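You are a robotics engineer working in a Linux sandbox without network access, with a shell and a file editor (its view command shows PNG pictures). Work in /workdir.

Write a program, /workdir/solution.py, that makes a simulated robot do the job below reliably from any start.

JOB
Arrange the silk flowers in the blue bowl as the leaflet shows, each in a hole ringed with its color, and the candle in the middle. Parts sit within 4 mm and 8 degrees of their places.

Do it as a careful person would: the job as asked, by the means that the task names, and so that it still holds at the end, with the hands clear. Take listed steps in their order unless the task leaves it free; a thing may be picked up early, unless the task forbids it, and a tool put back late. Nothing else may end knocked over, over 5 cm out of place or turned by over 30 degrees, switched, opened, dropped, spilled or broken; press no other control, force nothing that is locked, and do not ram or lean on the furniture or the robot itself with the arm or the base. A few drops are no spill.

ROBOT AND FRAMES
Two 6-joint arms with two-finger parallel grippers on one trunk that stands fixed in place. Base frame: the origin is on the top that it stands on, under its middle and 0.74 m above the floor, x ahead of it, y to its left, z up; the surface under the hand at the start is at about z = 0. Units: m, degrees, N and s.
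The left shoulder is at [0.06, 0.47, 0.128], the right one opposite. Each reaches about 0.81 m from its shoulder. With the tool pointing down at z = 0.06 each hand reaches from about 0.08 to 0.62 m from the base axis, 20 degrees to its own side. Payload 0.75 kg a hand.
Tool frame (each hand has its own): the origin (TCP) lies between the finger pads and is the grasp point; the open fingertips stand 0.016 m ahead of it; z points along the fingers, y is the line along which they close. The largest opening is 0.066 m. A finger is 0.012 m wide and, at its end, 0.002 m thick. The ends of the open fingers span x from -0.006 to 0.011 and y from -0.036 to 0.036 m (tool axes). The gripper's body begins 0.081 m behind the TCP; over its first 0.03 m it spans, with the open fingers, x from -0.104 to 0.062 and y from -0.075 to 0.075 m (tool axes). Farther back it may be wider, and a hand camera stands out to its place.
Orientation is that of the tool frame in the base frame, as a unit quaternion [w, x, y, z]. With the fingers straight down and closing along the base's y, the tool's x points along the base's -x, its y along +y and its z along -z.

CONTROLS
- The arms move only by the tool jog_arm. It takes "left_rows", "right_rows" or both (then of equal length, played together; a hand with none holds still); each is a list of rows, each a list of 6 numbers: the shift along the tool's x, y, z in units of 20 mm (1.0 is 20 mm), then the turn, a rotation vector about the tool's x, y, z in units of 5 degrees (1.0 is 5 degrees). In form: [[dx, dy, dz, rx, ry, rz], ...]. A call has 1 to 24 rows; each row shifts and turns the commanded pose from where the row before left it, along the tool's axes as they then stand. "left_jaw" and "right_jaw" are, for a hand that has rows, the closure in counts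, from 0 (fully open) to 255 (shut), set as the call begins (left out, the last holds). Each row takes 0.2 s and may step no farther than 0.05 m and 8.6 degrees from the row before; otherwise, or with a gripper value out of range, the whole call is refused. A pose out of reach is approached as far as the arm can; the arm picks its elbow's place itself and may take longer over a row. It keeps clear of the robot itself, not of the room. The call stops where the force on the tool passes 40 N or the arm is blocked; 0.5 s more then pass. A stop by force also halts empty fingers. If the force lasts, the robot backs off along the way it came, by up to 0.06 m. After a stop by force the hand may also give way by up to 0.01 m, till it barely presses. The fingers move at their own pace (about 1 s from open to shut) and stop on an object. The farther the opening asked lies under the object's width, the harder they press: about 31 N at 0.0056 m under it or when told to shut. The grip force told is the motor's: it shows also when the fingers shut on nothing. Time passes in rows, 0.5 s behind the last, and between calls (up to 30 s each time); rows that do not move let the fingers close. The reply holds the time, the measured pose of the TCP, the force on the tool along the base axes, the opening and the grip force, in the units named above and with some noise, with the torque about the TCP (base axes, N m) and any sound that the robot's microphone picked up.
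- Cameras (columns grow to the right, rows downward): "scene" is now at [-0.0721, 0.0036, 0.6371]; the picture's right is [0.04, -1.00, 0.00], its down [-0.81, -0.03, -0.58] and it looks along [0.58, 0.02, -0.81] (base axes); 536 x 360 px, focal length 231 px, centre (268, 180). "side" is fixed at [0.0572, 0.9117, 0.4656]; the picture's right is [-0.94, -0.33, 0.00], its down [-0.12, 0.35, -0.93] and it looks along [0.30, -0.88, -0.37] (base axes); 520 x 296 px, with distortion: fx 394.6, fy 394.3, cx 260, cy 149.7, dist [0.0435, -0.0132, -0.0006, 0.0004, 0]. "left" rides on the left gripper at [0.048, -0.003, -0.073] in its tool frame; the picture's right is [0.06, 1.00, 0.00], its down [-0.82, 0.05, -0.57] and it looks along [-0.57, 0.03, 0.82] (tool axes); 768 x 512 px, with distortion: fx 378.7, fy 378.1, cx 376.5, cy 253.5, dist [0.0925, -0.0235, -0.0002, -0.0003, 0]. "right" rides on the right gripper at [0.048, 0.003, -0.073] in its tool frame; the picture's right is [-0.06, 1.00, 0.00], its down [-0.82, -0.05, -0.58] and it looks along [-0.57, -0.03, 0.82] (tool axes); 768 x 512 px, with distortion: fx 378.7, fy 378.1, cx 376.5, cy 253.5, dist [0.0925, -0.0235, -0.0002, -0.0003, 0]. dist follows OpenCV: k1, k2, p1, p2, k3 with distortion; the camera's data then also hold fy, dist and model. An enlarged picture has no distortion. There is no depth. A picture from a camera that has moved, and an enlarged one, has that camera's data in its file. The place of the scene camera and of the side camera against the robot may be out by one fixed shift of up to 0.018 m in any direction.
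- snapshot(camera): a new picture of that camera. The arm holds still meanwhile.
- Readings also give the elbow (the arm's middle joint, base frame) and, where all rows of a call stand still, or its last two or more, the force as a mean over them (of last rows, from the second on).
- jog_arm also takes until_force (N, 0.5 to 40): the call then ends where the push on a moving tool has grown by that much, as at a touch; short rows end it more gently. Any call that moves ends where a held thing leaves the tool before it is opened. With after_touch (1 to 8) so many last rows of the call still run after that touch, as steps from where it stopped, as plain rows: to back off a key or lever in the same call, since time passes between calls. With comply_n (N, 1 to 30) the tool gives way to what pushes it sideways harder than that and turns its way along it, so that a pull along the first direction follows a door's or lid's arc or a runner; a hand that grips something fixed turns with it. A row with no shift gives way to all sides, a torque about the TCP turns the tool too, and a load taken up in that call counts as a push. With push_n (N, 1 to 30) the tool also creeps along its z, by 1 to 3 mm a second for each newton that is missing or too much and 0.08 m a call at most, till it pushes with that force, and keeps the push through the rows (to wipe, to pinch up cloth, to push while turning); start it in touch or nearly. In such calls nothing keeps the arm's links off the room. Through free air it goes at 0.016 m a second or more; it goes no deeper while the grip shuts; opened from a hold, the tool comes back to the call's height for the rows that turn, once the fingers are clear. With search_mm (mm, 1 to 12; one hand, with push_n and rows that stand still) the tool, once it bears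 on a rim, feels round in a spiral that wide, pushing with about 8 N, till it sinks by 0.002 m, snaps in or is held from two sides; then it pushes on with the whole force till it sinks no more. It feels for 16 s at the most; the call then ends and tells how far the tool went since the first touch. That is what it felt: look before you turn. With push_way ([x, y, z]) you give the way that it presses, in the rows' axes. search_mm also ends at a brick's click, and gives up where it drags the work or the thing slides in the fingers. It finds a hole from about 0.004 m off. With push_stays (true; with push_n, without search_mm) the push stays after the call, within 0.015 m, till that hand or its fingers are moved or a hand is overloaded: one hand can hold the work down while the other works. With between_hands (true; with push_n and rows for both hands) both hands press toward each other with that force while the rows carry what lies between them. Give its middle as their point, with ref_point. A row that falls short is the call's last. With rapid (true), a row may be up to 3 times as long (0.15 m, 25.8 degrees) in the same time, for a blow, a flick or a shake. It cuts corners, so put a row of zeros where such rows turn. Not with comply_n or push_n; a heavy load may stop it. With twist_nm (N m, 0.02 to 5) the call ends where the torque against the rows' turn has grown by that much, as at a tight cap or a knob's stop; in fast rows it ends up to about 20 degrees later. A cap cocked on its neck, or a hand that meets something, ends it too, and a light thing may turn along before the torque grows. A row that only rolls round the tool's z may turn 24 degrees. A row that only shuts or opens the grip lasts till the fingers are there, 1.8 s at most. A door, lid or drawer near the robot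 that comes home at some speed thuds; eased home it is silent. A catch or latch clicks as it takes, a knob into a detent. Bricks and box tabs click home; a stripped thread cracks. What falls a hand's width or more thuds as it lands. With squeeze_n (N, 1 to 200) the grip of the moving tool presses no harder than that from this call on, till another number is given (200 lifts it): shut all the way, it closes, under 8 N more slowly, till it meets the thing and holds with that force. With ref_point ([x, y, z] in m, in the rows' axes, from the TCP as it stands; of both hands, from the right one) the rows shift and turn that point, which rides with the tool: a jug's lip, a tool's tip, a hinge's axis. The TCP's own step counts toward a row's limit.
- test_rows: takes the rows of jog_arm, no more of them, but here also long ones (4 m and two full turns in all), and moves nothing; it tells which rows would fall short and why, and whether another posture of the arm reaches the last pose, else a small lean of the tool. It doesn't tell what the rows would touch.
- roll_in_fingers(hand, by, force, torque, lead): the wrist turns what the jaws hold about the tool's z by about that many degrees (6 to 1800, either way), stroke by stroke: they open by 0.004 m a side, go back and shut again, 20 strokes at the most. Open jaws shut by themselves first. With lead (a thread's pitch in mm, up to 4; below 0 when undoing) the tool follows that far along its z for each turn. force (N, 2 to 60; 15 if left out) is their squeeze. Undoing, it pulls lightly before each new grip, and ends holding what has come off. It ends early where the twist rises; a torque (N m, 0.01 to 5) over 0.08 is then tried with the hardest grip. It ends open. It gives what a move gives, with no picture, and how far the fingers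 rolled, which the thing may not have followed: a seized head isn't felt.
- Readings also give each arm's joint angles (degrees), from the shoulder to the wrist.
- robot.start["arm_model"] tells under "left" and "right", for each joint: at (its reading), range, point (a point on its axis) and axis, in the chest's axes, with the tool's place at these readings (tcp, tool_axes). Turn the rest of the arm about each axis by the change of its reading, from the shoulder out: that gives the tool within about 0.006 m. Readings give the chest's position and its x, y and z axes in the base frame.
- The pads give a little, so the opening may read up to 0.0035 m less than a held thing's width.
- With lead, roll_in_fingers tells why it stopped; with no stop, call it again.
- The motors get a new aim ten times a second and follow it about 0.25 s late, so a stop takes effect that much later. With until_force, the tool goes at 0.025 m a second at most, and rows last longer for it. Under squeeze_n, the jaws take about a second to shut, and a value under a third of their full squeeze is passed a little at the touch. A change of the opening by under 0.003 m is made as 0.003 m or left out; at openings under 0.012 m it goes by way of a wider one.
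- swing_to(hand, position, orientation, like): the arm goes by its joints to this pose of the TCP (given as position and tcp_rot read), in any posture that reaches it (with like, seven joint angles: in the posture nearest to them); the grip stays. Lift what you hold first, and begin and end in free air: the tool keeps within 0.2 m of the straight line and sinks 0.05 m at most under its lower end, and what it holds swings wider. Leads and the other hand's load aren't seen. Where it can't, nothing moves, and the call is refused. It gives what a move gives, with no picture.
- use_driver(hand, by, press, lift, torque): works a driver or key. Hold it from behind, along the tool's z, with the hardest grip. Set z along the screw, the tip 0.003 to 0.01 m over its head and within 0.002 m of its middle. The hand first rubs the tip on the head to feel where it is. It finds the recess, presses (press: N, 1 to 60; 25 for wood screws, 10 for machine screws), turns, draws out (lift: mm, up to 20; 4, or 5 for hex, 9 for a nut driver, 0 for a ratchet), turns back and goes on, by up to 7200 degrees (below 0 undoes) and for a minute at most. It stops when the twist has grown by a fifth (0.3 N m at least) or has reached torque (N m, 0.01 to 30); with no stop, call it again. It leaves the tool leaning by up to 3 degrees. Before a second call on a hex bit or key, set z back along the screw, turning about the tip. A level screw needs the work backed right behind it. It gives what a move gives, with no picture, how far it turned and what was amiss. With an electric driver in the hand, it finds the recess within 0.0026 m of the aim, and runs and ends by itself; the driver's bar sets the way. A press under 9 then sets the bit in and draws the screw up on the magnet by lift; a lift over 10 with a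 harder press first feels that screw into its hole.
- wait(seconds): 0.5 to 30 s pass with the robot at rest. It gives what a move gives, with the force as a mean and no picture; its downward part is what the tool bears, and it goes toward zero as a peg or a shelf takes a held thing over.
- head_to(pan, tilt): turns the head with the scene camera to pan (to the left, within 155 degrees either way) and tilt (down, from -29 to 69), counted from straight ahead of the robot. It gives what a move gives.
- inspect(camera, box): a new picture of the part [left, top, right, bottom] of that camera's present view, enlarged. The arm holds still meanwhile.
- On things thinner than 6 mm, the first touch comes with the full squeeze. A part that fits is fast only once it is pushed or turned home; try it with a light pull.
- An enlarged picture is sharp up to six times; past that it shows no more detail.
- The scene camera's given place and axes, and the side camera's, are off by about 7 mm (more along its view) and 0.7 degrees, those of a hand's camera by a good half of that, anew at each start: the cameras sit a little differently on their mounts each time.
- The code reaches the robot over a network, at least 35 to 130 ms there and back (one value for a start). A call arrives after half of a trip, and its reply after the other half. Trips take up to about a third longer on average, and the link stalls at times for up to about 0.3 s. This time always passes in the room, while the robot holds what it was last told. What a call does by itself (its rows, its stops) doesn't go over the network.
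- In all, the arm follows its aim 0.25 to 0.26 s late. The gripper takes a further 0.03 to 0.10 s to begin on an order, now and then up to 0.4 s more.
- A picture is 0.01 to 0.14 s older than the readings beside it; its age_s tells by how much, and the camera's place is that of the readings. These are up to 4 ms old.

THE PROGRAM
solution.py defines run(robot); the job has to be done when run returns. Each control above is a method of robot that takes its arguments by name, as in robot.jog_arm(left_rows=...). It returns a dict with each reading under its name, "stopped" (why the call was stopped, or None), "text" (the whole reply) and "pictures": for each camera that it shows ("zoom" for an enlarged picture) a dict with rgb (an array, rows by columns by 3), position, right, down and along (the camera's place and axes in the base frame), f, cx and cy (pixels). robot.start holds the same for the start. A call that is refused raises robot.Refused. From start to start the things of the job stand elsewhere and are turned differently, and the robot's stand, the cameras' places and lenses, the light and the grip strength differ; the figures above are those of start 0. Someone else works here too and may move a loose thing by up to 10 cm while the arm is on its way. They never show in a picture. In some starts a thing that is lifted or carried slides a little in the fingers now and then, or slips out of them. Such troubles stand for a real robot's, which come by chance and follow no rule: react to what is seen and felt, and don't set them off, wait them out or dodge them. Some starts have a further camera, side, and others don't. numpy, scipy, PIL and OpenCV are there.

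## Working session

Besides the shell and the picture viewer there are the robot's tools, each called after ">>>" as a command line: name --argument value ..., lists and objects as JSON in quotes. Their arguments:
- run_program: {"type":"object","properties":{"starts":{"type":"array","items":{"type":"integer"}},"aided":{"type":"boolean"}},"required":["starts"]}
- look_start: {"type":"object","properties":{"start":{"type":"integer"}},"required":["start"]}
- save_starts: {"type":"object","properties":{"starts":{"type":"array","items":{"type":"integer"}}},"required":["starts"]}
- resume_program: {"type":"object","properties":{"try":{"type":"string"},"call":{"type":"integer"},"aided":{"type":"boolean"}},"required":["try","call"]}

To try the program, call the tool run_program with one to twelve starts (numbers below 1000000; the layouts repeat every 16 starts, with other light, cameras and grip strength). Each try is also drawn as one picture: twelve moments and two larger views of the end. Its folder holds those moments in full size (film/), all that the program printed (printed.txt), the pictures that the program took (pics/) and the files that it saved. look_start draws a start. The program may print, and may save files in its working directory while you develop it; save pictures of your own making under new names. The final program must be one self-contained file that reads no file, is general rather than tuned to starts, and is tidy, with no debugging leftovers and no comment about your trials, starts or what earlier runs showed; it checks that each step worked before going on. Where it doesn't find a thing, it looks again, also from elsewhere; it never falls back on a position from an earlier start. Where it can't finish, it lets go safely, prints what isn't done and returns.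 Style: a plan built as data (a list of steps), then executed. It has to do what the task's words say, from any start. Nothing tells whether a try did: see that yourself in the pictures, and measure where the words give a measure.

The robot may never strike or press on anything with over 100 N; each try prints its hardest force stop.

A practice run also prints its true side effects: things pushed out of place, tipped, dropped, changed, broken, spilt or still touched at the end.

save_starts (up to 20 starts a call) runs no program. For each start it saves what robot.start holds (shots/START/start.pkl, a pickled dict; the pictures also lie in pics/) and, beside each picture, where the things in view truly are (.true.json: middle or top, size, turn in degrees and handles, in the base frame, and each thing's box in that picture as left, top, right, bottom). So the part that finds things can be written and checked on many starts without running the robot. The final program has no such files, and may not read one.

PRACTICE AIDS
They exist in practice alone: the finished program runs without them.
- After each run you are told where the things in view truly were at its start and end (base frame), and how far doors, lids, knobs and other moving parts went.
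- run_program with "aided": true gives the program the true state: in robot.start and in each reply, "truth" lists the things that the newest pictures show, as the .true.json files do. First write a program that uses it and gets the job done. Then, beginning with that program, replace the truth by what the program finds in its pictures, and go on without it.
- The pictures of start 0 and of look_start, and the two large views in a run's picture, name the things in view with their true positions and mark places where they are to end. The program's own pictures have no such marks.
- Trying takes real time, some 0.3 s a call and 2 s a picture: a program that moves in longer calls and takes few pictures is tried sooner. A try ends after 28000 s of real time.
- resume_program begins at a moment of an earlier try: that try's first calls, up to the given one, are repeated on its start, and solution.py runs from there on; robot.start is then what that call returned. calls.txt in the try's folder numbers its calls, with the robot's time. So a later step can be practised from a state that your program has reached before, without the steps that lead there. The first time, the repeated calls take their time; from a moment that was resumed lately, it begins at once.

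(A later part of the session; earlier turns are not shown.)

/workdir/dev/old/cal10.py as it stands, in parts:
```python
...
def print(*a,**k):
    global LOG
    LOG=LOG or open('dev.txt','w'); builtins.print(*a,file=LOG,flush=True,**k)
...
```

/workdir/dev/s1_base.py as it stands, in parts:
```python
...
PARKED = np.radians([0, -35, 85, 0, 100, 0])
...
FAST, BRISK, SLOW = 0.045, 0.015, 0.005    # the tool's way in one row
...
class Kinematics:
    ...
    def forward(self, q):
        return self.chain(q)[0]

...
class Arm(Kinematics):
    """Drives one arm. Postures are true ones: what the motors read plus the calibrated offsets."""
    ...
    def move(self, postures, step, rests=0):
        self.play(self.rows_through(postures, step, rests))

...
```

```bash
cd /workdir/dev; cat s6_job.py s9_dev.py; cat show.sh load.py sheet.py; ls ../runs | tail -20
```

```text
# ---------------------------------------------------------------- the steps of the job

CUP_WIDTH = 0.0274    # opening that is read when the frog is held by its cup
FROG_BALLS = np.vstack([np.c_[circle(-0.015 * UP, 0.04), np.full(8, 0.02)], (0, 0, -0.012, 0.02)])


def load_of(frog):
    return np.c_[apply(frog, FROG_BALLS[:, :3]), FROG_BALLS[:, 3]]


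class Job(Planner):
    def __init__(self, robot):
        super().__init__(robot)
        self.put_back = None    # lets go of what is held, safely
        self.way_back = None    # the arm that is in a tight place, and the postures that take it out
        self.whim = 0.0         # after a setback, choices are shaken up by this much

    # ------------------------------------------------------------ moves that all parts share

    def leave(self):
        if self.way_back:
            (arm, postures), self.way_back = self.way_back, None
            arm.send(arm.rows_through(postures, SLOW * 2))

    def reach_over(self, arm, tool, opening):
        """Brings the open hand before the pose in which it will close."""
        arm.grip(opening)
        self.travel(arm, arm.backward(tool @ shift(z=-BACK_OFF[-1] - 0.01)))

    def close_on(self, arm, tool, width, name):
        postures = arm.backward(backed(tool, [0.05, 0.028, 0.0]))
        arm.settle(*postures[:2], np.zeros(3), 0.002)
        self.way_back = arm, postures[:1]
        arm.move(postures[2:], SLOW)
        log('  at grasp', ((inverse(tool) @ arm.tool)[:3, 3] * 1000).round(1), arm.force)  #DEV
        opening = arm.opening
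        arm.grip(0)
        log('  grip', arm.opening, width)  #DEV
        if abs(arm.opening - width) > 0.002 + 0.3 * width:
            arm.grip(opening)
            raise Setback(f"the fingers did not close on the {name}")

    def let_go(self, arm, opening):
        arm.grip(opening)
        arm.load = self.put_back = None
        self.way_back = arm, arm.backward(backed(arm.tool, BACK_OFF[1:]))
        self.leave()

    def lower_and_let_go(self, arm, tool, radius):
        postures = arm.backward(shifted(tool, np.outer([0.07, 0.05, 0.022, 0.0], UP)))
        self.travel(arm, postures[0])
        arm.learn(postures[0])
        arm.settle(*postures[1:3], np.zeros(3), 0.003)
        arm.move(postures[3:], SLOW)
        self.let_go(arm, min(FULL_OPENING, 2 * radius + 0.016))

    def recover(self):
        """Gets the hands empty and clear."""
        self.leave()
        put_back, self.put_back = self.put_back, None
        for arm in self.arms:
            arm.send([STILL])
            if put_back and arm.load is not None and arm.opening > 0.003:
                put_back()
            arm.load = None
            self.park(arm)
            arm.grip(FULL_OPENING)

    def look_again(self):
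        self.recover()
        self.whim += 0.15
        before = self.table.frog
        self.look_over()
        if len(self.stands) >= 2:
            if norm((self.table.frog - before)[:2]).max() < 0.01 and norm((self.table.frog - before)[:2, 3]) < 0.001:
                self.table.frog = before
            else:
                self.calibrate_on_frog(3)
        self.survey(4 if len(self.stands) >= 2 else 0, (40, 90))

    # ------------------------------------------------------------ getting ready

    def get_ready(self):
        for arm in self.arms:
            arm.grip(FULL_OPENING)
            arm.move([PARKED], FAST)
        self.look_over()
        self.survey(0)

    def calibrate_first(self):
        self.calibrate_on_frog(6)
        self.look_over()

    def calibrate_again(self):
        self.calibrate_on_frog(5)
        self.survey(4)

    # ------------------------------------------------------------ the frog

    def frog_by_hand(self, arm, guess, reach):
        """The frog as the arm's own camera finds it from where it is."""
        frog, agreeing = fit_frog([sight_rings(self.hand_view(arm), guess, reach, 14)], guess, LOOSE_SPREAD / (1, 1, 7, 5, 5, 1))
        log('  frog by hand', agreeing, ((frog - guess)[:3, 3] * 1000).round(1), angle_between(frog[:3, 2], UP).round(1))  #DEV
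        if agreeing < 3:
            raise Setback("the frog is not where it should be")
        return frog

    def take_frog(self, arm, grasp):
        table = self.table
        self.reach_over(arm, table.frog @ grasp, 0.05)
        frog = self.frog_by_hand(arm, table.frog, 0.015)
        self.close_on(arm, frog @ grasp, CUP_WIDTH, "frog")
        tool = arm.tool
        table.frog, arm.load = None, load_of(inverse(tool) @ frog)
        self.way_back = None
        self.put_back = lambda: self.lower_and_let_go(arm, tool, CUP_RADIUS)
        arm.move(arm.backward(shifted(tool, [0.04 * UP, 0.09 * UP])), SLOW * 2)
        return inverse(tool) @ frog

    def seat_frog(self):
        table = self.table
        arm, grasp, turn = self.plan_frog()
        views = self.two_views(arm, circle(np.r_[table.bowl, BOWL_HEIGHT], 0.06), (0.2, 0.28), (60, 90))
        recess, clarity = fit_recess(views, table.bowl)
        log('  recess', recess, clarity)  #DEV
        if clarity < 0.6:
            raise Setback("the bowl's recess is not to be seen")
        seat = pose(rot_z(turn), recess + UP * (SEATED_HEIGHT - BOWL_HEIGHT))
        held = self.take_frog(arm, grasp)

        def postures(*heights):
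            return arm.backward(shifted(seat @ inverse(held), np.outer(heights, UP)))

        self.travel(arm, postures(0.085)[0])
        arm.learn(postures(0.085)[0])
        for _ in range(4):
            arm.settle(*postures(0.07, 0.034), held[:3, 3] - FROG_HEIGHT * held[:3, 2], 0.0007)
            before, held = held, inverse(arm.tool) @ self.frog_by_hand(arm, arm.tool @ held, 0.008)
            if norm((held - before)[:2, 3]) < 0.0005 and angle_between(held[:3, 2], before[:3, 2]) < 1.5:
                break
        self.way_back = arm, postures(0.085)
        arm.move(postures(0.02, 0.01, -0.008), SLOW)
        proud = (arm.tool @ held - seat)[2, 3]
        log('  frog down', ((arm.tool @ held - seat)[:3, 3] * 1000).round(1), arm.force)  #DEV
        if proud > 0.02:
            raise Setback("the frog does not go into the bowl")
        table.frog = seat
        self.let_go(arm, 0.05)
        table.frog = self.frog_by_hand(arm, seat, 0.008)
        if abs(table.frog[2, 3] - seat[2, 3]) > 0.004 or angle_between(table.frog[:3, 2], UP) > 4:
            raise Setback("the frog does not sit flat in the bowl")
        self.park(arm)

    # ------------------------------------------------------------ the flowers and the candle

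    def next_errand(self, kind):
        """Chooses a part, looks at it from near by and plans for it as it is then found."""
        table = self.table
        sticks = [stick for stick in table.loose if stick.kind is kind]
        if not sticks:
            raise Setback(f"no loose {kind.name} is in sight")
        errand = self.plan_errand(sticks, self.whim)
        for _ in range(3):
            arm = errand.arm
            arm.grip(FULL_OPENING)
            stick = self.look_closely(arm, errand.stick)
            errand = self.plan_errand([stick], self.whim, errand)
            if errand.arm is arm:
                break
        return errand

    def take(self, errand):
        arm, hold, stick, table = errand.arm, errand.hold, errand.stick, self.table
        log('  errand', arm.name, 'lean', hold.lean, 'at', hold.at, 'hole', errand.hole and errand.hole.bearing, stick.head)  #DEV
        others = table.built_solids() + table.loose_solids(without=stick)
        self.reach_over(arm, errand.tool, best_opening(errand.tool, hold.radius, others))
        found, most = stick_evidence([self.hand_view(arm)], stick.kind, stick.tip, stick.axis).sum(0)
        log('  before grasp', found, most)  #DEV
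        if found < 0.15 * most:
            raise Setback(f"the {stick.kind.name} has been moved")
        self.close_on(arm, errand.tool, hold.width, stick.kind.name)
        table.loose.remove(stick)
        held = hold.held()
        arm.load, self.way_back = held.balls(), None
        self.put_back = lambda: self.lay_down(arm, held, hold.radius)
        arm.move(arm.backward(shifted(errand.tool, way_out(stick, others))), SLOW * 2)
        if arm.opening < 0.5 * hold.width:
            raise Setback(f"the {stick.kind.name} did not stay in the fingers")
        return held

    def lay_down(self, arm, held, radius):
        tool = self.plan_lay_down(arm, held, radius)
        self.lower_and_let_go(arm, tool, radius)
        self.table.loose.append(held.moved(tool))

    def push_in(self, arm, held, hole, tool, aside):
        """Tries the part in the hole, aiming that far aside. Tells whether it went home; if not, it is taken out again."""
        mouth = self.table.frog @ hole.frame()
        axis = mouth[:3, 2]

        def postures(*heights):
            return arm.backward(shifted(tool, np.outer(heights, axis) + mouth[:3, :2] @ aside))

        def depth():
            return -apply(inverse(mouth) @ arm.tool, [held.tip])[0, 2]

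        self.travel(arm, postures(OVER_MOUTH)[0])
        arm.learn(postures(OVER_MOUTH)[0])
        arm.settle(*postures(OVER_MOUTH, 0.006), held.tip, 0.0008)
        log_hover(self, arm, held, hole)  #DEV
        self.way_back = arm, postures(0, OVER_MOUTH)
        arm.move(postures(-0.012), SLOW)
        log('  probe', (apply(inverse(mouth) @ arm.tool, [held.tip])[0] * 1000).round(1), arm.force)  #DEV
        if depth() > 0.007:
            arm.move(postures(-0.02, -hole.depth - OVERTRAVEL), SLOW)
            log('  home', (apply(inverse(mouth) @ arm.tool, [held.tip])[0] * 1000).round(1), arm.force, arm.opening)  #DEV
            if depth() > hole.depth - 0.005:
                return True
        self.leave()
        return False

    def insert(self, errand, held):
        arm, hold, table = errand.arm, errand.hold, self.table
        put = self.plan_put(arm, held, hold.radius, errand.hole)
        for aside in ((0, 0), (0, 0), (0.003, 0), (-0.0015, 0.0026), (-0.0015, -0.0026)):
            held = self.measure_held(arm, hold, held, arm.backward(put.tool))
            arm.load = held.balls()
            self.put_back = lambda: self.lay_down(arm, held, hold.radius)
            if not self.frog_stays():
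                raise Setback("the bowl has been moved")
            hole, put = max(((hole, self.plan_put(arm, held, hold.radius, hole)) for hole in table.empty(held.kind)),
                            key=lambda pair: pair[1].score + 2 * (pair[0] is errand.hole))
            if np.isinf(put.score):
                raise Setback(f"the {held.kind.name} sits badly in the fingers")
            if self.push_in(arm, held, hole, put.tool, aside):
                opening = best_opening(arm.tool, hold.radius, table.solids())
                table.filled.append(hole)
                self.let_go(arm, opening)
                return hole
        raise Setback(f"the {held.kind.name} does not go into its hole")

    def set_part(self, kind):
        for _ in range(4):
            errand = self.next_errand(kind)
            held = self.take(errand)
            if errand.hole:
                hole = self.insert(errand, held)
                log_seated(self, errand.arm, hole)  #DEV
                return
            self.put_back()
        raise Setback(f"the {kind.name} can't be brought to where it can go into a hole")

    def finish(self):
        self.recover()


@dataclass(frozen=True)
class Step:
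    name: str
    action: callable
    arguments: tuple = ()


PLAN = [
    Step("look over the table", Job.get_ready),
    Step("calibrate on the frog", Job.calibrate_first),
    Step("put the frog into the bowl", Job.seat_frog),
    Step("calibrate on the frog in the bowl and find the flowers", Job.calibrate_again),
    *[Step(f"set {kind.name} {number}", Job.set_part, (kind,)) for kind in (MUM, ROSE, TULIP) for number in (1, 2, 3)],
    Step("set the candle", Job.set_part, (CANDLE,)),
    Step("take the hands away", Job.finish),
]
TRIES = 5


def run(robot):
    job = Job(robot)
    watch(job)  #DEV
    for number, step in enumerate(PLAN):
        for attempt in range(TRIES):
            try:
                log('STEP', step.name, attempt)  #DEV
                if attempt:
                    job.look_again()
                step.action(job, *step.arguments)
                break
            except (Setback, robot.Refused) as trouble:
                log('SETBACK', trouble)  #DEV
                print(f"{step.name}: {trouble}")
        else:
            try:
                job.recover()
            finally:
                print("Not done:", "; ".join(step.name for step in PLAN[number:]))
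                return
    print("The centerpiece is done.")


import pickle, time, builtins
np.set_printoptions(precision=4, suppress=True, linewidth=200)
LOG = open('dev.txt', 'w')
STATE = dict(calls=0, truth=[], t=0, pics=0)
def log(*a): builtins.print(f"[{STATE['calls']}]", *a, file=LOG, flush=True)
def watch(job):
    robot = job.robot
    class Spy:
        def __getattr__(self, name):
            f = getattr(robot, name)
            if name in ('start', 'Refused'): return f
            def g(**k):
                STATE['calls'] += 1
                r = f(**k)
                if r.get('pictures'): STATE['pics'] += 1
                if r.get('truth') and r.get('pictures'): STATE['truth'] = r['truth']
                if r.get('stopped'): log('STOPPED', r['stopped'])
                for line in r['text'].split('\n'):
                    if 'sound' in line or 'heard' in line: log('SOUND', line[:150])
                return r
            return g
    spy = Spy()
    for x in [job, job.head, *job.arms, *job.cameras.values()]: x.robot = spy
def true_of(stick):
    c = stick.at(stick.kind.length / 2)
    ts = [t for t in STATE['truth'] if stick.kind.name.split()[-1] in t['name']]
    if not ts: return None
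    t = min(ts, key=lambda t: norm(t['centre'] - c))
    return t, (c - t['centre']) * 1000, np.degrees(np.arccos(stick.axis[2])) - t['tilt']
def log_sticks(job, tag, sticks):
    for s in sticks:
        t = true_of(s)
        log('  ', tag, s.kind.name.split()[-1][:5], 'mid', s.at(s.kind.length / 2).round(3), 'axis', s.axis.round(2), 'fit', s.fit.round(2), 'score', round(s.score), *(('ERR', t[1].round(1), 'dtilt', round(t[2], 1)) if t and tag != 'survey' else ()))
def log_hover(job, arm, held, hole):
    if STATE['truth']:
        s = held.moved(arm.tool); job.head_view(corners(s.at(0.04), 0.06))
        log_sticks(job, 'hover', [s])
def log_seated(job, arm, hole):
    s = seated(hole, job.table.frog); v = job.hand_view(arm); t = true_of(s)
    if t: log('   seated ERR', (inverse(s.frame())[:3, :3] @ -t[1]).round(1), 'dtilt', round(t[2], 1))
    pickle.dump(dict(rgb=cv2.imencode('.png', v.rgb)[1], frame=v.frame, focal=v.focal, centre=v.centre, bend=v.bend, tool=arm.tool, opening=arm.opening, frog=job.table.frog, hole=HOLES.index(hole), truth=t), open(f'seated{HOLES.index(hole)}.pkl', 'wb'))
#!/bin/bash
# show.sh run from to
awk -v a=$2 -v b=$3 -F'[][]' '$2>=a && $2<=b' /workdir/runs/$1/dev.txt | grep -v "${4:-path\|survey\|calibrated\|leaflet\|settle\| plan }" | sed 's/  */ /g' | cut -c1-150
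import os,pickle,time,json,sys; sys.path.insert(0,'/workdir/dev'); os.chdir('/workdir/dev')
PARTS=['s1_base.py','s2_sight.py','s3_find.py','s4_cell.py','s5_plan.py','s6_job.py']
exec(compile(''.join(open(p).read() for p in PARTS),'parts','exec'))
np.set_printoptions(precision=1,suppress=True,linewidth=190)
VERBOSE=False
def log(*a):
    if VERBOSE: print(*a)
def log_sticks(*a): pass
from sheet import sheet
class R: pass
def robot_of(s):
    r=R(); r.start=pickle.load(open(f'../shots/{s}/start.pkl','rb')); return r
def table_of(D):
    tb=Table()
    for t in D['truth']:
        p=np.array(t['centre']); n=t['name']
        if 'bowl' in n: tb.bowl=p[:2]
        elif 'frog' in n: tb.frog=pose(rot_z(np.radians(t['yaw'])),[*p[:2],0.03])
        elif 'holder' in n: tb.holders.append(Box(pose(rot_z(np.radians(t['yaw'])),p),t['size']))
        elif 'leaflet' in n: tb.leaflet=pose(rot_z(np.radians(t['yaw']+90)),[*p[:2],0])@shift(-0.0965)
    return tb
def load(s,calibrated=True):
    D=pickle.load(open(f'../data/col{s}.pkl','rb')); r=robot_of(s)
    arms=[Arm(r,n) for n in ('left','right')]; cams={a.name:Camera(r,a.name,a) for a in arms}; cams['scene']=Camera(r,'scene')
    if calibrated:
        for a,o in zip(arms,D['offset']): a.offset=o
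        for n,c in cams.items(): c.error=D['error'][n]
    V=[]
    for x in D['rec']:
        g=x['given']; v=View(cams[x['cam']],dict(rgb=cv2.imdecode(x['rgb'],1),right=g[:3,0],down=g[:3,1],along=g[:3,2],position=g[:3,3],f=x['focal'][0],fy=x['focal'][1],cx=x['centre'][0]+.5,cy=x['centre'][1]+.5,dist=x['bend']),[]); v.tag=x['tag']
        v.blockers=list(ROBOT_SOLIDS)
        for a,q,o in zip(arms,x['q'],x['opening']): v.blockers+=finger_solids(a.forward(q+a.offset),o) if a.name==x['cam'] else a.solids(q+a.offset,o)
        V.append(v)
    return D,V,table_of(D),cams
import pickle,cv2,numpy as np,sys
def sheet(ims,cols,w,path='/tmp/a.png'):
    h=int(w*2/3); ims=[cv2.resize(i,(w,h),interpolation=cv2.INTER_AREA) for i in ims]
    while len(ims)%cols: ims.append(0*ims[0])
    cv2.imwrite(path,np.vstack([np.hstack(ims[i:i+cols]) for i in range(0,len(ims),cols)])[...,::-1])
if __name__=='__main__':
    D=pickle.load(open(sys.argv[1]+'/col.pkl','rb'))
    sheet([cv2.imdecode(r['rgb'],1) for r in D['rec'] if r['tag'] in sys.argv[2].split(',')],int(sys.argv[3]),int(sys.argv[4]))
010_start12
011_start0
011_start1
011_start2
011_start3
011_start4
011_start5
011_start6
011_start7
012_start10
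012_start11
012_start13
012_start14
012_start15
012_start8
012_start9
013_start1
013_start10
014_start1
014_start10
```

```bash
cd /workdir/dev; ./show.sh 014_start10 0 2000 "path\|survey\|calibrated\|leaflet\| plan \|close" | cut -c1-170 | tail -150
```

```text
[374] in hand turned 2.1 grip [ 2.2 -0. -1.1] fit [1. 0.9985 1. ] axis [-0.6855 -0.0226 -0.7278]
[374] held rose mid [0.337 0.137 0.212] axis [ 0.54 -0.22 0.81] fit [1. 1. 1.] score 38 ERR [-4.3 0.1 3.4] dtilt -0.5
[375] frog stays [0.1 0.3 0.2 0.2 0.3]
[377] settle 0 3.4 [ 0.04 -0.34 -0.29 -0.24 -0.08 0.25] lag [ 0.15 0.57 -1.09 -0.55 0.11 0.49] way [ 1.3 0.9 3.6 0.1 -3. -3.6]
[378] settle 1 1.5 [ 0.04 0.45 -0.63 -0.08 0.17 0.23] lag [ 0.11 0.92 -0.8 -0.31 0.19 0.25] way [ 1.3 0.9 3.6 0.1 -3. -3.6]
[379] settle 2 1.1 [ 0. 0.04 -0.2 -0.12 0.26 0.35] lag [ 0.08 0.47 -0.17 -0.23 0.02 0.02] way [ 1.3 0.9 3.6 0.1 -3. -3.6]
[380] hover rose mid [0.452 0.134 0.139] axis [0.19 0.36 0.91] fit [1. 1. 1.] score 38 ERR [-1.5 -0.3 1.7] dtilt 0.8
[381] probe [ 0.1 0. -11.4] [0.4 0.3 1.5]
[382] home [ 0.1 -0.2 -26.4] [0.6 2.9 6.4] 0.0333
[385] seated ERR [-5.1 1.2 1. ] dtilt -3.1
[385] STEP set yellow tulip 1 0
[391] errand right lean 60 at 0.158 hole 150 [ 0.2307 -0.1445 0.0201]
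[395] before grasp 8.695810317993164 10.4
[396] settle 0 7.5 [-0.4 -0.71 -0.5 -0.52 0.44 0.52] lag [0. 0. 0. 0. 0. 0.] way [ 1.4 2.3 1.4 1.3 -3.8 -0.9]
[397] settle 1 1.4 [ 0.3 0.12 -0.07 -0.32 -0.36 0.41] lag [ 0.4 0.71 0.5 0.52 -0.44 -0.52] way [ 1.4 2.3 1.4 1.3 -3.8 -0.9]
[398] at grasp [0.3 1.9 0.9] [0.5 0.4 0.7]
[399] grip 0.0244 0.023
[404] in hand turned 1.0 grip [-2.3 -0.1 -0.6] fit [0.9628 0.9681 0. ] axis [-0.8732 0.0103 -0.4873]
[404] held tulip mid [ 0.308 -0.035 0.174] axis [ 0.44 -0.31 0.84] fit [0.96 0.97 0. ] score 32 ERR [-4. -0.4 2.4] dtilt -1.4
[405] frog stays [0.3 0.1 0.2 0.2]
[407] settle 0 10.3 [ 0.98 0.85 -0.3 -0.53 -0.11 -0.46] lag [ 0.19 -0.18 1.17 -0.42 -0.51 0.73] way [-0.6 -0.1 5.5 -2.9 -2.7 5.6]
[408] settle 1 5.7 [-0.17 0.19 0.45 -0.04 0.09 0.59] lag [-0.79 -1.03 1.46 0.12 -0.4 1.19] way [-0.6 -0.1 5.5 -2.9 -2.7 5.6]
[409] settle 2 5.7 [-0.26 0.47 -0.09 0.18 0.08 -0.02] lag [-0.62 -1.22 1.01 0.16 -0.49 0.6 ] way [-0.6 -0.1 5.5 -2.9 -2.7 5.6]
[410] settle 3 5.5 [-0.27 0.37 0.07 0.18 -0.11 -0.01] lag [-0.46 -1.5 1.07 0.05 -0.54 0.61] way [-0.6 -0.1 5.5 -2.9 -2.7 5.6]
[411] settle 4 1.4 [-0.12 0.38 -0.9 0.92 0.38 -1.34] lag [-0.3 -1.72 1.03 -0.06 -0.47 0.61] way [-0.6 -0.1 5.5 -2.9 -2.7 5.6]
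[412] hover tulip mid [0.38 0.09 0.171] axis [-0.18 0.1 0.98] fit [0.96 0.97 0. ] score 32 ERR [-2. -0. 2.7] dtilt 1.0
[413] probe [-2.8 -2.3 0.5] [0. 3. 5.2]
[418] in hand turned 3.5 grip [-2.3 -0.5 0.2] fit [0.9484 0.9995 0. ] axis [-0.9013 0.0106 -0.4332]
[418] held tulip mid [ 0.491 -0.122 0.201] axis [0.34 0.06 0.94] fit [0.95 1. 0. ] score 32 ERR [-4.2 -0.9 2.2] dtilt -1.6
[419] frog stays [0.2 0.1 0.1 0.2]
[421] settle 0 9.5 [ 0.8 1.43 -1.24 -0.22 -0.01 -1.38] lag [ 0.06 0.25 0.43 -0.11 -0.24 -0.01] way [-0.6 -0.5 6.4 -2. -2.3 5.8]
[422] settle 1 6.0 [-0.11 0.76 -0.6 0.4 0.51 -0.25] lag [-0.74 -1.18 1.67 0.11 -0.22 1.37] way [-0.6 -0.5 6.4 -2. -2.3 5.8]
[423] settle 2 6.3 [-0.35 -0.06 0.93 0.04 -0.4 0.78] lag [-0.63 -1.94 2.27 -0.29 -0.73 1.62] way [-0.6 -0.5 6.4 -2. -2.3 5.8]
[424] settle 3 5.2 [-0.11 -0.05 0.78 0.02 -0.08 0.41] lag [-0.42 -1.9 1.71 -0.31 -0.49 1.15] way [-0.6 -0.5 6.4 -2. -2.3 5.8]
[425] settle 4 1.9 [-0.1 -0.1 0.46 -0.17 -0.18 0.26] lag [-0.35 -1.88 1.24 -0.32 -0.44 0.91] way [-0.6 -0.5 6.4 -2. -2.3 5.8]
[426] settle 5 4.0 [-0.03 -0.16 -0.32 -0.02 0.07 -0.22] lag [-0.29 -1.82 0.97 -0.22 -0.34 0.75] way [-0.6 -0.5 6.4 -2. -2.3 5.8]
[427] hover tulip mid [0.38 0.09 0.175] axis [-0.19 0.09 0.98] fit [0.95 1. 0. ] score 32 ERR [-2. -0.7 2.2] dtilt 1.0
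[428] probe [-2.2 -2.7 0.2] [0.6 4. 5.1]
[433] in hand turned 2.8 grip [-3.4 -0.2 0.4] fit [0.9903 0.9896 0.4875] axis [-0.9208 0.0181 -0.3896]
[433] held tulip mid [ 0.504 -0.211 0.211] axis [ 0.27 -0.5 0.82] fit [0.99 0.99 0.49] score 33 ERR [-3.8 -2.1 3. ] dtilt -0.3
[434] frog stays [0.2 0.1 0.1 0.2]
[436] settle 0 11.9 [ 0.99 0.49 0.04 -0.21 -0.22 -0.02] lag [ 0.15 -0.86 1.76 -0.39 -0.59 1.15] way [-0.6 -0.1 5.7 -2.1 -1.9 5.6]
[437] settle 1 8.1 [-0.44 0.41 0.24 -0.19 0.2 0.21] lag [-0.83 -1.34 1.72 -0.18 -0.37 1.18] way [-0.6 -0.1 5.7 -2.1 -1.9 5.6]
[438] settle 2 4.9 [-0.11 0.07 0.28 0.59 -0.14 -0.25] lag [-0.4 -1.75 1.48 0. -0.57 0.96] way [-0.6 -0.1 5.7 -2.1 -1.9 5.6]
[439] settle 3 1.7 [-0.02 0.08 0.13 -0.01 -0.14 0.08] lag [-0.33 -1.79 1.32 -0.35 -0.49 1.11] way [-0.6 -0.1 5.7 -2.1 -1.9 5.6]
[440] settle 4 2.0 [ 0.03 0.05 0.23 -0.06 0.03 0.36] lag [-0.32 -1.84 1.24 -0.34 -0.4 1.06] way [-0.6 -0.1 5.7 -2.1 -1.9 5.6]
[441] settle 5 2.3 [-0.17 -0.19 0.32 -0.11 -0.32 -0.26] lag [-0.33 -1.87 1.1 -0.31 -0.42 0.84] way [-0.6 -0.1 5.7 -2.1 -1.9 5.6]
[442] hover tulip mid [0.378 0.091 0.171] axis [-0.19 0.1 0.98] fit [0.99 0.99 0.49] score 33 ERR [-2.6 -0.1 3.1] dtilt 1.3
[443] probe [-0.9 -1.6 -4.3] [1.2 3.9 0.9]
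[449] in hand turned 0.2 grip [-3.5 -0.3 -0.7] fit [0.9638 0.9376 0.325 ] axis [-0.9193 0.0193 -0.3932]
[449] held tulip mid [ 0.464 -0.149 0.23 ] axis [0.43 0.06 0.9 ] fit [0.96 0.94 0.32] score 30 ERR [-3.7 -0.8 3.5] dtilt -0.4
[450] frog stays [0.2 0.1 0.1 0.2]
[452] settle 0 9.0 [ 0.81 1.42 -1.4 -0.28 0.16 -1.09] lag [ 0.06 0.34 -0.09 0.03 -0.16 0.04] way [-0.6 -0. 5.5 -2.1 -1.9 5.6]
[453] settle 1 5.3 [ 0.01 0.09 0.26 0.56 -0.19 0.12] lag [-0.74 -1.08 1.31 0.31 -0.32 1.14] way [-0.6 -0. 5.5 -2.1 -1.9 5.6]
[454] settle 2 7.2 [-0.5 0.16 0.2 0.2 0.09 -0.19] lag [-0.76 -1.17 1.05 -0.25 -0.13 1.02] way [-0.6 -0. 5.5 -2.1 -1.9 5.6]
[455] settle 3 2.7 [-0.15 0.56 -0.7 0.11 0.41 -0.14] lag [-0.46 -1.27 0.93 -0.38 -0.18 1.13] way [-0.6 -0. 5.5 -2.1 -1.9 5.6]
[456] settle 4 4.5 [-0.09 0.36 0.02 0.14 -0.01 -0.11] lag [-0.36 -1.6 1.35 -0.44 -0.43 1.21] way [-0.6 -0. 5.5 -2.1 -1.9 5.6]
[457] settle 5 2.5 [-0.02 -0. 0.5 -0.22 -0.23 0.35] lag [-0.31 -1.82 1.34 -0.53 -0.42 1.28] way [-0.6 -0. 5.5 -2.1 -1.9 5.6]
[458] hover tulip mid [0.38 0.087 0.169] axis [-0.19 0.1 0.98] fit [0.96 0.94 0.32] score 30 ERR [-0.3 0.3 3. ] dtilt 2.1
[459] probe [-3.4 -0.2 1.4] [-0.9 4. 3.4]
[465] in hand turned 4.4 grip [-1.9 -0.5 1.4] fit [0.9882 0.9946 1. ] axis [-0.9468 0.0225 -0.321 ]
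[465] held tulip mid [ 0.495 -0.191 0.179] axis [0.74 0. 0.67] fit [0.99 0.99 1. ] score 35 ERR [-4.5 -1.8 1.5] dtilt 0.6
[466] frog stays [0.2 0. 0.1 0.2]
[468] settle 0 3.4 [ 0.17 -0.18 -0.04 -0.08 -0.21 -0.14] lag [ 0.01 -0.47 1.1 -0.2 -0.33 0.69] way [-0.6 0.2 5. -2.2 -1.3 5.5]
[469] settle 1 1.4 [ 0.03 -0.29 0.53 0.08 -0.25 0.07] lag [-0.16 -0.29 1.13 -0.13 -0.12 0.84] way [-0.6 0.2 5. -2.2 -1.3 5.5]
[470] settle 2 1.2 [ 0.05 0.16 -0.44 0.07 0.34 -0.38] lag [-0.19 0. 0.6 -0.2 0.13 0.76] way [-0.6 0.2 5. -2.2 -1.3 5.5]
[471] settle 3 0.5 [ 0.06 0.12 -0.01 -0.32 0.2 0.35] lag [-0.22 -0.09 0.87 -0.25 -0.07 0.99] way [-0.6 0.2 5. -2.2 -1.3 5.5]
[472] hover tulip mid [0.382 0.092 0.172] axis [-0.19 0.09 0.98] fit [0.99 0.99 1. ] score 35 ERR [-2. -0.9 1.5] dtilt 0.2
[473] probe [ -1.6 -2.7 -12.4] [-0.4 1.2 0.4]
[474] home [ -4.2 -4.9 -26. ] [-1.4 1.3 6.5] 0.0237
[477] seated ERR [-2.6 4.1 0.6] dtilt -3.0
[477] STEP set yellow tulip 2 0
[483] errand right lean 60 at 0.158 hole 270 [ 0.4967 -0.3212 0.0187]
[486] before grasp 9.098584175109863 10.4
[487] settle 0 8.0 [-0.03 1.28 -0.5 0.12 0.89 0.29] lag [-0.22 -0.09 0.87 -0.25 -0.07 0.99] way [-0.6 -0.6 5. -0.1 -4.4 0.6]
[488] settle 1 3.7 [ 0.04 -0.11 0.85 0.12 -0.7 0.32] lag [-0.19 -1.38 1.37 -0.37 -0.96 0.7 ] way [-0.6 -0.6 5. -0.1 -4.4 0.6]
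[489] settle 2 1.3 [-0.15 0.34 -0.74 0.12 0.57 -0.34] lag [-0.22 -1.27 0.52 -0.49 -0.27 0.38] way [-0.6 -0.6 5. -0.1 -4.4 0.6]
[490] at grasp [ 0.3 -1. -1.6] [ 5. 2.5 -0.6]
[491] grip 0.0244 0.023
[496] in hand turned 1.5 grip [ 0.9 -0.1 4.8] fit [0.965 0.9572 1. ] axis [-0.8757 -0.0163 -0.4826]
[496] held tulip mid [ 0.483 -0.141 0.17 ] axis [ 0.58 -0.36 0.73] fit [0.97 0.96 1. ] score 32 ERR [-1.8 -1.7 2.8] dtilt -1.3
[497] frog stays [0.1 0.2 0.1 0.2]
[499] settle 0 2.9 [-0.03 0.02 0.36 0.09 -0.13 0.01] lag [ 0.36 0.35 0.86 0.84 -0.29 -0.89] way [ 0.6 1.9 2.5 3.2 -1.5 -5.2]
[500] settle 1 1.1 [-0.03 0.21 -0.18 0.21 0.27 -0.08] lag [ 0.39 0.33 0.5 0.75 -0.16 -0.9 ] way [ 0.6 1.9 2.5 3.2 -1.5 -5.2]
[501] settle 2 2.0 [-0.06 -0.1 -0.27 -0.52 -0.03 0.62] lag [ 0.42 0.12 0.68 0.54 -0.44 -0.82] way [ 0.6 1.9 2.5 3.2 -1.5 -5.2]
[502] settle 3 0.7 [ 0.11 0.09 -0.19 -0.29 -0.03 0.17] lag [ 0.45 0.19 0.84 0.85 -0.42 -1.19] way [ 0.6 1.9 2.5 3.2 -1.5 -5.2]
[503] hover tulip mid [0.421 0.026 0.171] axis [ 0.01 -0.21 0.98] fit [0.97 0.96 1. ] score 32 ERR [-2. -0.4 3.8] dtilt -1.1
[504] probe [ -0.5 0.5 -12.9] [1.1 0.3 1.3]
[505] home [ -4.8 1.8 -24.1] [ 1.4 -1. 5.8] 0.0244
[508] seated ERR [-3. -3.9 0.7] dtilt -2.9
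[508] STEP set yellow tulip 3 0
[514] errand left lean -30 at 0.158 hole 30 [ 0.3924 -0.0722 0.0173]
[518] before grasp -1.1344646215438843 27.299999999999997
[518] SETBACK the yellow tulip has been moved
[518] STEP set yellow tulip 3 1
[526] bowl [0.3813 0.069 ] -0.3021580439347487
[527] frog [0.4222 0.0654 0. ] [0.42 0.07 0.077] 3
[528] frog [0.4935 0.0972 0. ] [0.4871 0.1105 0.077 ] 1
[529] frog [0.4153 0.1015 0. ] [0.42 0.07 0.077] 2
[531] bowl [0.3818 0.0649] -0.21993230550717083
[532] frog [0.4192 0.0685 0. ] [0.4188 0.0711 0.077 ] 2
[533] frog [0.4218 0.053 0. ] [0.4188 0.0711 0.077 ] 2
[534] frog [0.4196 0.0684 0. ] [0.4188 0.0711 0.077 ] 2
[536] bowl [0.3839 0.062 ] -0.2648773865822034
[537] frog [0.4239 0.0643 0. ] [0.4211 0.069 0.077 ] 2
[538] frog [0.4143 0.0973 0. ] [0.4212 0.069 0.077 ] 3
[539] frog [0.4901 0.1018 0. ] [0.4875 0.11 0.077 ] 1
[539] SETBACK the bowl and the frog are not both to be seen
[539] STEP set yellow tulip 3 2
[545] bowl [0.3825 0.0611] -0.23555598197839198
[546] frog [0.4215 0.0648 0. ] [0.42 0.0699 0.077 ] 3
[547] frog [0.4979 0.094 0. ] [0.4878 0.1099 0.077 ] 1
[548] frog [0.4296 0.0852 0. ] [0.42 0.0699 0.077 ] 3
[550] bowl [0.3823 0.064 ] -0.25295471533750874
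[551] frog [0.4189 0.0675 0. ] [0.4187 0.0711 0.077 ] 2
[552] frog [0.4187 0.07 0. ] [0.4187 0.0711 0.077 ] 2
[553] frog [0.4204 0.0683 0. ] [0.4187 0.0711 0.077 ] 2
[555] bowl [0.3838 0.0618] -0.23624521035414472
[556] frog [0.4231 0.0639 0. ] [0.4209 0.0689 0.077 ] 2
[557] frog [0.4143 0.1062 0. ] [0.4652 0.0551 0.077 ] 1
[558] frog [0.4965 0.0974 0. ] [0.4884 0.1093 0.077 ] 1
[558] SETBACK the bowl and the frog are not both to be seen
[558] STEP set yellow tulip 3 3
[564] bowl [0.3635 0.0873] -0.37894010543823237
[565] frog [0.4217 0.0648 0. ] [0.42 0.07 0.077] 3
[566] frog [0.432 0.0862 0. ] [0.4201 0.07 0.077 ] 3
[567] frog [0.4909 0.0982 0. ] [0.4868 0.1107 0.077 ] 1
[569] bowl [0.3823 0.0637] -0.23224934553488705
[570] frog [0.4197 0.0689 0. ] [0.4188 0.0711 0.077 ] 2
[571] frog [0.4177 0.0654 0. ] [0.4186 0.0711 0.077 ] 2
[572] frog [0.4186 0.0674 0. ] [0.4188 0.071 0.077 ] 1
[574] bowl [0.3774 0.0725] -0.31213289652115256
[575] frog [0.4258 0.0699 0. ] [0.4211 0.0689 0.0771] 3
[576] frog [0.4175 0.0972 0. ] [0.421 0.0689 0.077 ] 2
[577] frog [0.4941 0.0987 0. ] [0.4881 0.1096 0.077 ] 1
[577] SETBACK the bowl and the frog are not both to be seen
[577] STEP set yellow tulip 3 4
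[583] bowl [0.3832 0.0623] -0.2618254453707964
[584] frog [0.4215 0.0645 0. ] [0.4198 0.07 0.077 ] 3
[585] frog [0.4218 0.0658 0. ] [0.4197 0.07 0.077 ] 2
[586] frog [0.4219 0.0641 0. ] [0.4198 0.07 0.077 ] 2
[588] bowl [0.382 0.0632] -0.22363063616630358
[589] frog [0.4193 0.0686 0. ] [0.4187 0.0711 0.077 ] 2
[590] frog [0.4191 0.0683 0. ] [0.4187 0.0711 0.077 ] 2
[591] frog [0.4203 0.0732 0. ] [0.4186 0.0711 0.077 ] 2
[593] bowl [0.3839 0.0617] -0.23117539210197252
[594] frog [0.4255 0.0708 0. ] [0.421 0.0689 0.077 ] 2
[595] frog [0.4247 0.071 0. ] [0.421 0.0689 0.077 ] 2
[596] frog [0.4229 0.0651 0. ] [0.421 0.0689 0.077 ] 2
[596] SETBACK the bowl and the frog are not both to be seen
```

```bash
cd /workdir/runs; ls 014_start10 014_start10/pics | head -40; ls 014_start10/pics | wc -l; du -sh . ; df -h /workdir | tail -1; head -c 1500 014_start10/calls.txt
```

```text
014_start10:
calls.txt
dev.txt
film
film.png
pics
printed.txt
seated0.pkl
seated1.pkl
seated2.pkl
seated3.pkl
seated4.pkl
seated5.pkl
seated7.pkl
seated8.pkl
solution.py

014_start10/pics:
000_left.json
000_left.png
000_right.json
000_right.png
000_scene.json
000_scene.png
000_side.json
000_side.png
008_scene.json
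008_scene.png
009_zoom.json
009_zoom.png
010_zoom.json
010_zoom.png
011_zoom.json
011_zoom.png
012_zoom.json
012_zoom.png
013_zoom.json
013_zoom.png
014_zoom.json
014_zoom.png
438
1.2G	.
/dev/vda        252G  2.8G   79G   4% /
1 1.8 s jog_arm
2 5.2 s jog_arm
3 7.0 s jog_arm
4 10.2 s jog_arm
5 11.2 s head_to
6 11.3 s snapshot
7 11.4 s inspect
8 12.5 s inspect
9 12.6 s inspect
10 12.6 s inspect
11 12.7 s inspect
12 12.8 s inspect
13 12.8 s inspect
14 15.1 s inspect
15 17.8 s jog_arm
16 17.9 s snapshot
17 21.6 s jog_arm
18 21.6 s snapshot
19 26.8 s jog_arm
20 26.8 s snapshot
21 29.7 s jog_arm
22 29.8 s snapshot
23 35.3 s jog_arm
24 38.3 s jog_arm
25 38.4 s snapshot
26 41.7 s jog_arm
27 41.8 s snapshot
28 46.5 s jog_arm
29 49.6 s jog_arm
30 49.7 s snapshot
31 55.3 s jog_arm
32 58.0 s jog_arm
33 58.1 s snapshot
34 61.2 s jog_arm
35 61.3 s snapshot
36 67.0 s jog_arm
37 70.0 s jog_arm
38 70.1 s snapshot
39 75.1 s jog_arm
40 75.2 s snapshot
41 80.8 s jog_arm
42 83.1 s jog_arm
43 83.2 s snapshot
44 88.8 s jog_arm
45 88.8 s inspect
46 90.0 s head_to
47 90.0 s snapshot
48 90.2 s inspect
49 95.7 s jog_arm
50 95.8 s snapshot
51 101.2 s jog_arm
52 103.2 s jog_arm
53 103.2 s snapshot
54 105.3 s jog_arm
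55 110.7 s jog_arm
56 110.8 s snapshot
57 113.2 s jog_arm
58 115.8 s jog_arm
59 117.8 s jog_arm
60 119.9 s jog_arm
61 122.9 s jog_arm
62 125.9 s jog_arm
63 128.3 s jog_arm
64 130.8 s jog_arm
65 133.2 s jog_arm
66 135.6 s jog_arm
67 135.7 s snapshot
68 138.1 s jog_arm
69 140.5 s jog_arm
70 142.9 s jog_arm
71 145.3 s jog_arm
72 147.7 s jog_arm
73 150.0 s jog_arm
74 150.1 s snapshot
75 152.6 s jog_arm
76 155.0 s jog_arm
77 157.3 s jog_arm
78 159.7 s jog_arm
79 162.1 s jog_arm
80 162.2 s snapshot
81 165.0 s jog_arm
82 
```

View /workdir/runs/014_start10/pics/573_left.png

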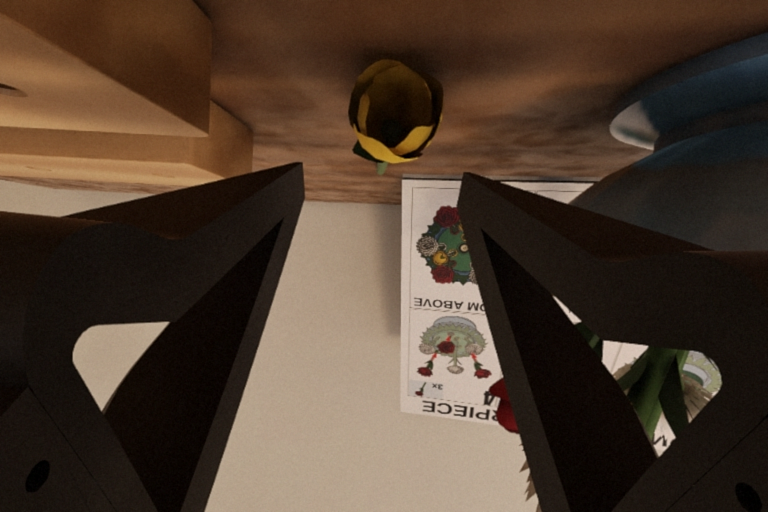

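View /workdir/runs/014_start1/film.png

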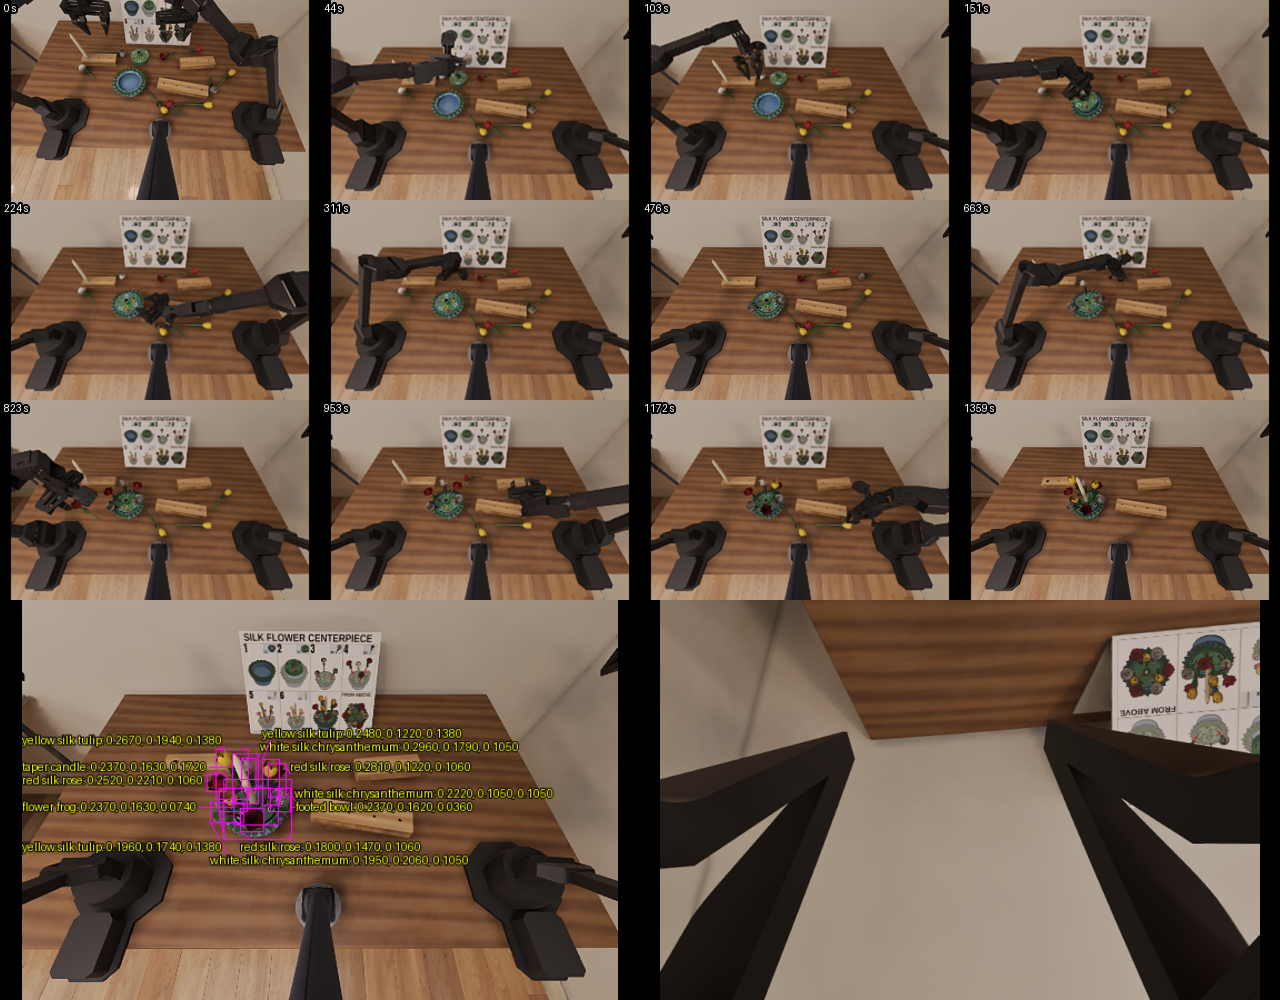

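```bash
cd /workdir/dev; cp ../solution.py old/solution_014.py; cat > exp_hyst.py <<'EOF'

import pickle
def log(*a): pass
def run(robot):
    arms=[Arm(robot,'left'),Arm(robot,'right')]
    for a in arms: a.move([PARKED],FAST)
    out=[]
    for a,posts in ((arms[1],[(50,40,45,20,60,30),(40,10,85,-30,70,-40)]),(arms[0],[(55,25,62,-20,80,10)])):
        for p in posts:
            q0=np.radians(p)
            a.move([q0-np.radians(4)],FAST)
            rec=[]
            def go(q,step=SLOW,tag=0):
                a.move([q],step); rec.append((tag,np.degrees(q-q0),np.degrees(a.q-q0),np.degrees(a.read_q-q0)))
            go(q0-np.radians(1.5))
            for d in np.arange(-1.3,0.55,0.2): go(q0+np.radians(d),tag=1)
            for _ in range(2): go(q0+np.radians(0.5),tag=2)
            for d in np.arange(0.2,-3.2,-0.3): go(q0+np.radians(d),tag=3)
            for d in (-2,-1,0,1,2,3,4): go(q0+np.radians(d),tag=4)
            for _ in range(4):
                a.move([q0+np.radians(7)],BRISK); go(q0+np.radians(4),tag=5)
            out.append((a.name,p,a.tool,rec))
        a.move([PARKED],FAST)
    pickle.dump(out,open('hyst.pkl','wb'))
EOF
cat s1_base.py exp_hyst.py > ../solution.py
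python - <<'EOF'
exec(open('/workdir/dev/s1_base.py').read())
for n,p in (('right',(50,40,45,20,60,30)),('right',(40,10,85,-30,70,-40)),('left',(55,25,62,-20,80,10))):
    k=Kinematics(n); print(k.forward(np.radians(p)+np.radians(7))[:3,3].round(3),k.forward(np.radians(p))[:3,3].round(3),k.forward(np.radians(p))[:3,2].round(2))
EOF
```

```text
[0.321 0.085 0.068] [0.433 0.067 0.192] [ 0.14  0.63 -0.77]
[ 0.397 -0.22   0.116] [ 0.476 -0.244  0.219] [ 0.51 -0.19 -0.84]
[0.324 0.069 0.101] [0.416 0.078 0.207] [ 0.4   0.01 -0.92]
```

```bash
cd /workdir/dev; sed -i 's/(50,40,45,20,60,30),(40,10,85,-30,70,-40)/(50,25,45,20,60,30),(40,-3,85,-30,70,-40)/; s/(55,25,62,-20,80,10)/(45,10,62,-20,80,10)/' exp_hyst.py; cat s1_base.py exp_hyst.py > ../solution.py
python - <<'EOF'
exec(open('/workdir/dev/s1_base.py').read())
for n,p in (('right',(50,25,45,20,60,30)),('right',(40,-3,85,-30,70,-40)),('left',(45,10,62,-20,80,10))):
    k=Kinematics(n); print(k.forward(np.radians(p)+np.radians(7))[:3,3].round(3),k.forward(np.radians(p)-np.radians(4))[:3,3].round(3),k.forward(np.radians(p))[:3,2].round(2))
EOF
```

```text
[0.318 0.081 0.227] [ 0.445 -0.005  0.439] [ 0.25  0.76 -0.59]
[ 0.392 -0.226  0.209] [ 0.469 -0.299  0.393] [ 0.65 -0.07 -0.76]
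[0.384 0.129 0.225] [0.475 0.213 0.414] [ 0.56 -0.08 -0.83]
```

>>> run_program --starts '[10]' --aided true

```text
start 10: the program ran to its end; ended at 209 s after 127 calls; force stops 0; side effects: none; picture: runs/015_start10/film.png
truly, at the start (base frame, m): footed bowl middle [0.423, 0.072, 0.036], turned 13.0 degrees; flower frog middle [0.19, 0.105, 0.027], turned 63.0 degrees; white silk chrysanthemum middle [0.355, -0.45, 0.016], turned 36.0 degrees; red silk rose middle [0.522, -0.256, 0.013], turned -114.0 degrees; white silk chrysanthemum middle [0.241, 0.329, 0.016], turned -12.0 degrees; red silk rose middle [0.137, -0.027, 0.013], turned 62.0 degrees; white silk chrysanthemum middle [0.348, 0.279, 0.016], turned -101.0 degrees; red silk rose middle [0.277, -0.232, 0.032], turned 71.0 degrees; yellow silk tulip middle [0.188, -0.096, 0.011], turned 45.0 degrees; yellow silk tulip middle [0.466, -0.085, 0.011], turned -101.0 degrees; yellow silk tulip middle [0.474, -0.383, 0.011], turned 156.0 degrees; taper candle middle [0.443, 0.417, 0.102], turned -91.0 degrees; stem holder middle [0.324, -0.258, 0.018], turned -94.0 degrees; stem holder middle [0.434, -0.265, 0.018], turned -94.0 degrees; stem holder middle [0.442, 0.349, 0.018], turned -91.0 degrees; centerpiece leaflet middle [0.677, 0.121, 0.133], turned -91.0 degrees
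truly, at the end (base frame, m): footed bowl middle [0.423, 0.072, 0.036], turned 13.0 degrees; flower frog middle [0.19, 0.105, 0.027], turned 63.0 degrees; white silk chrysanthemum middle [0.355, -0.45, 0.016], turned 36.0 degrees; red silk rose middle [0.522, -0.256, 0.013], turned -114.0 degrees; white silk chrysanthemum middle [0.241, 0.329, 0.016], turned -12.0 degrees; red silk rose middle [0.137, -0.027, 0.013], turned 62.0 degrees; white silk chrysanthemum middle [0.348, 0.279, 0.016], turned -101.0 degrees; red silk rose middle [0.277, -0.232, 0.032], turned 71.0 degrees; yellow silk tulip middle [0.188, -0.096, 0.011], turned 45.0 degrees; yellow silk tulip middle [0.466, -0.085, 0.011], turned -101.0 degrees; yellow silk tulip middle [0.474, -0.383, 0.011], turned 156.0 degrees; taper candle middle [0.443, 0.417, 0.102], turned -91.0 degrees
```

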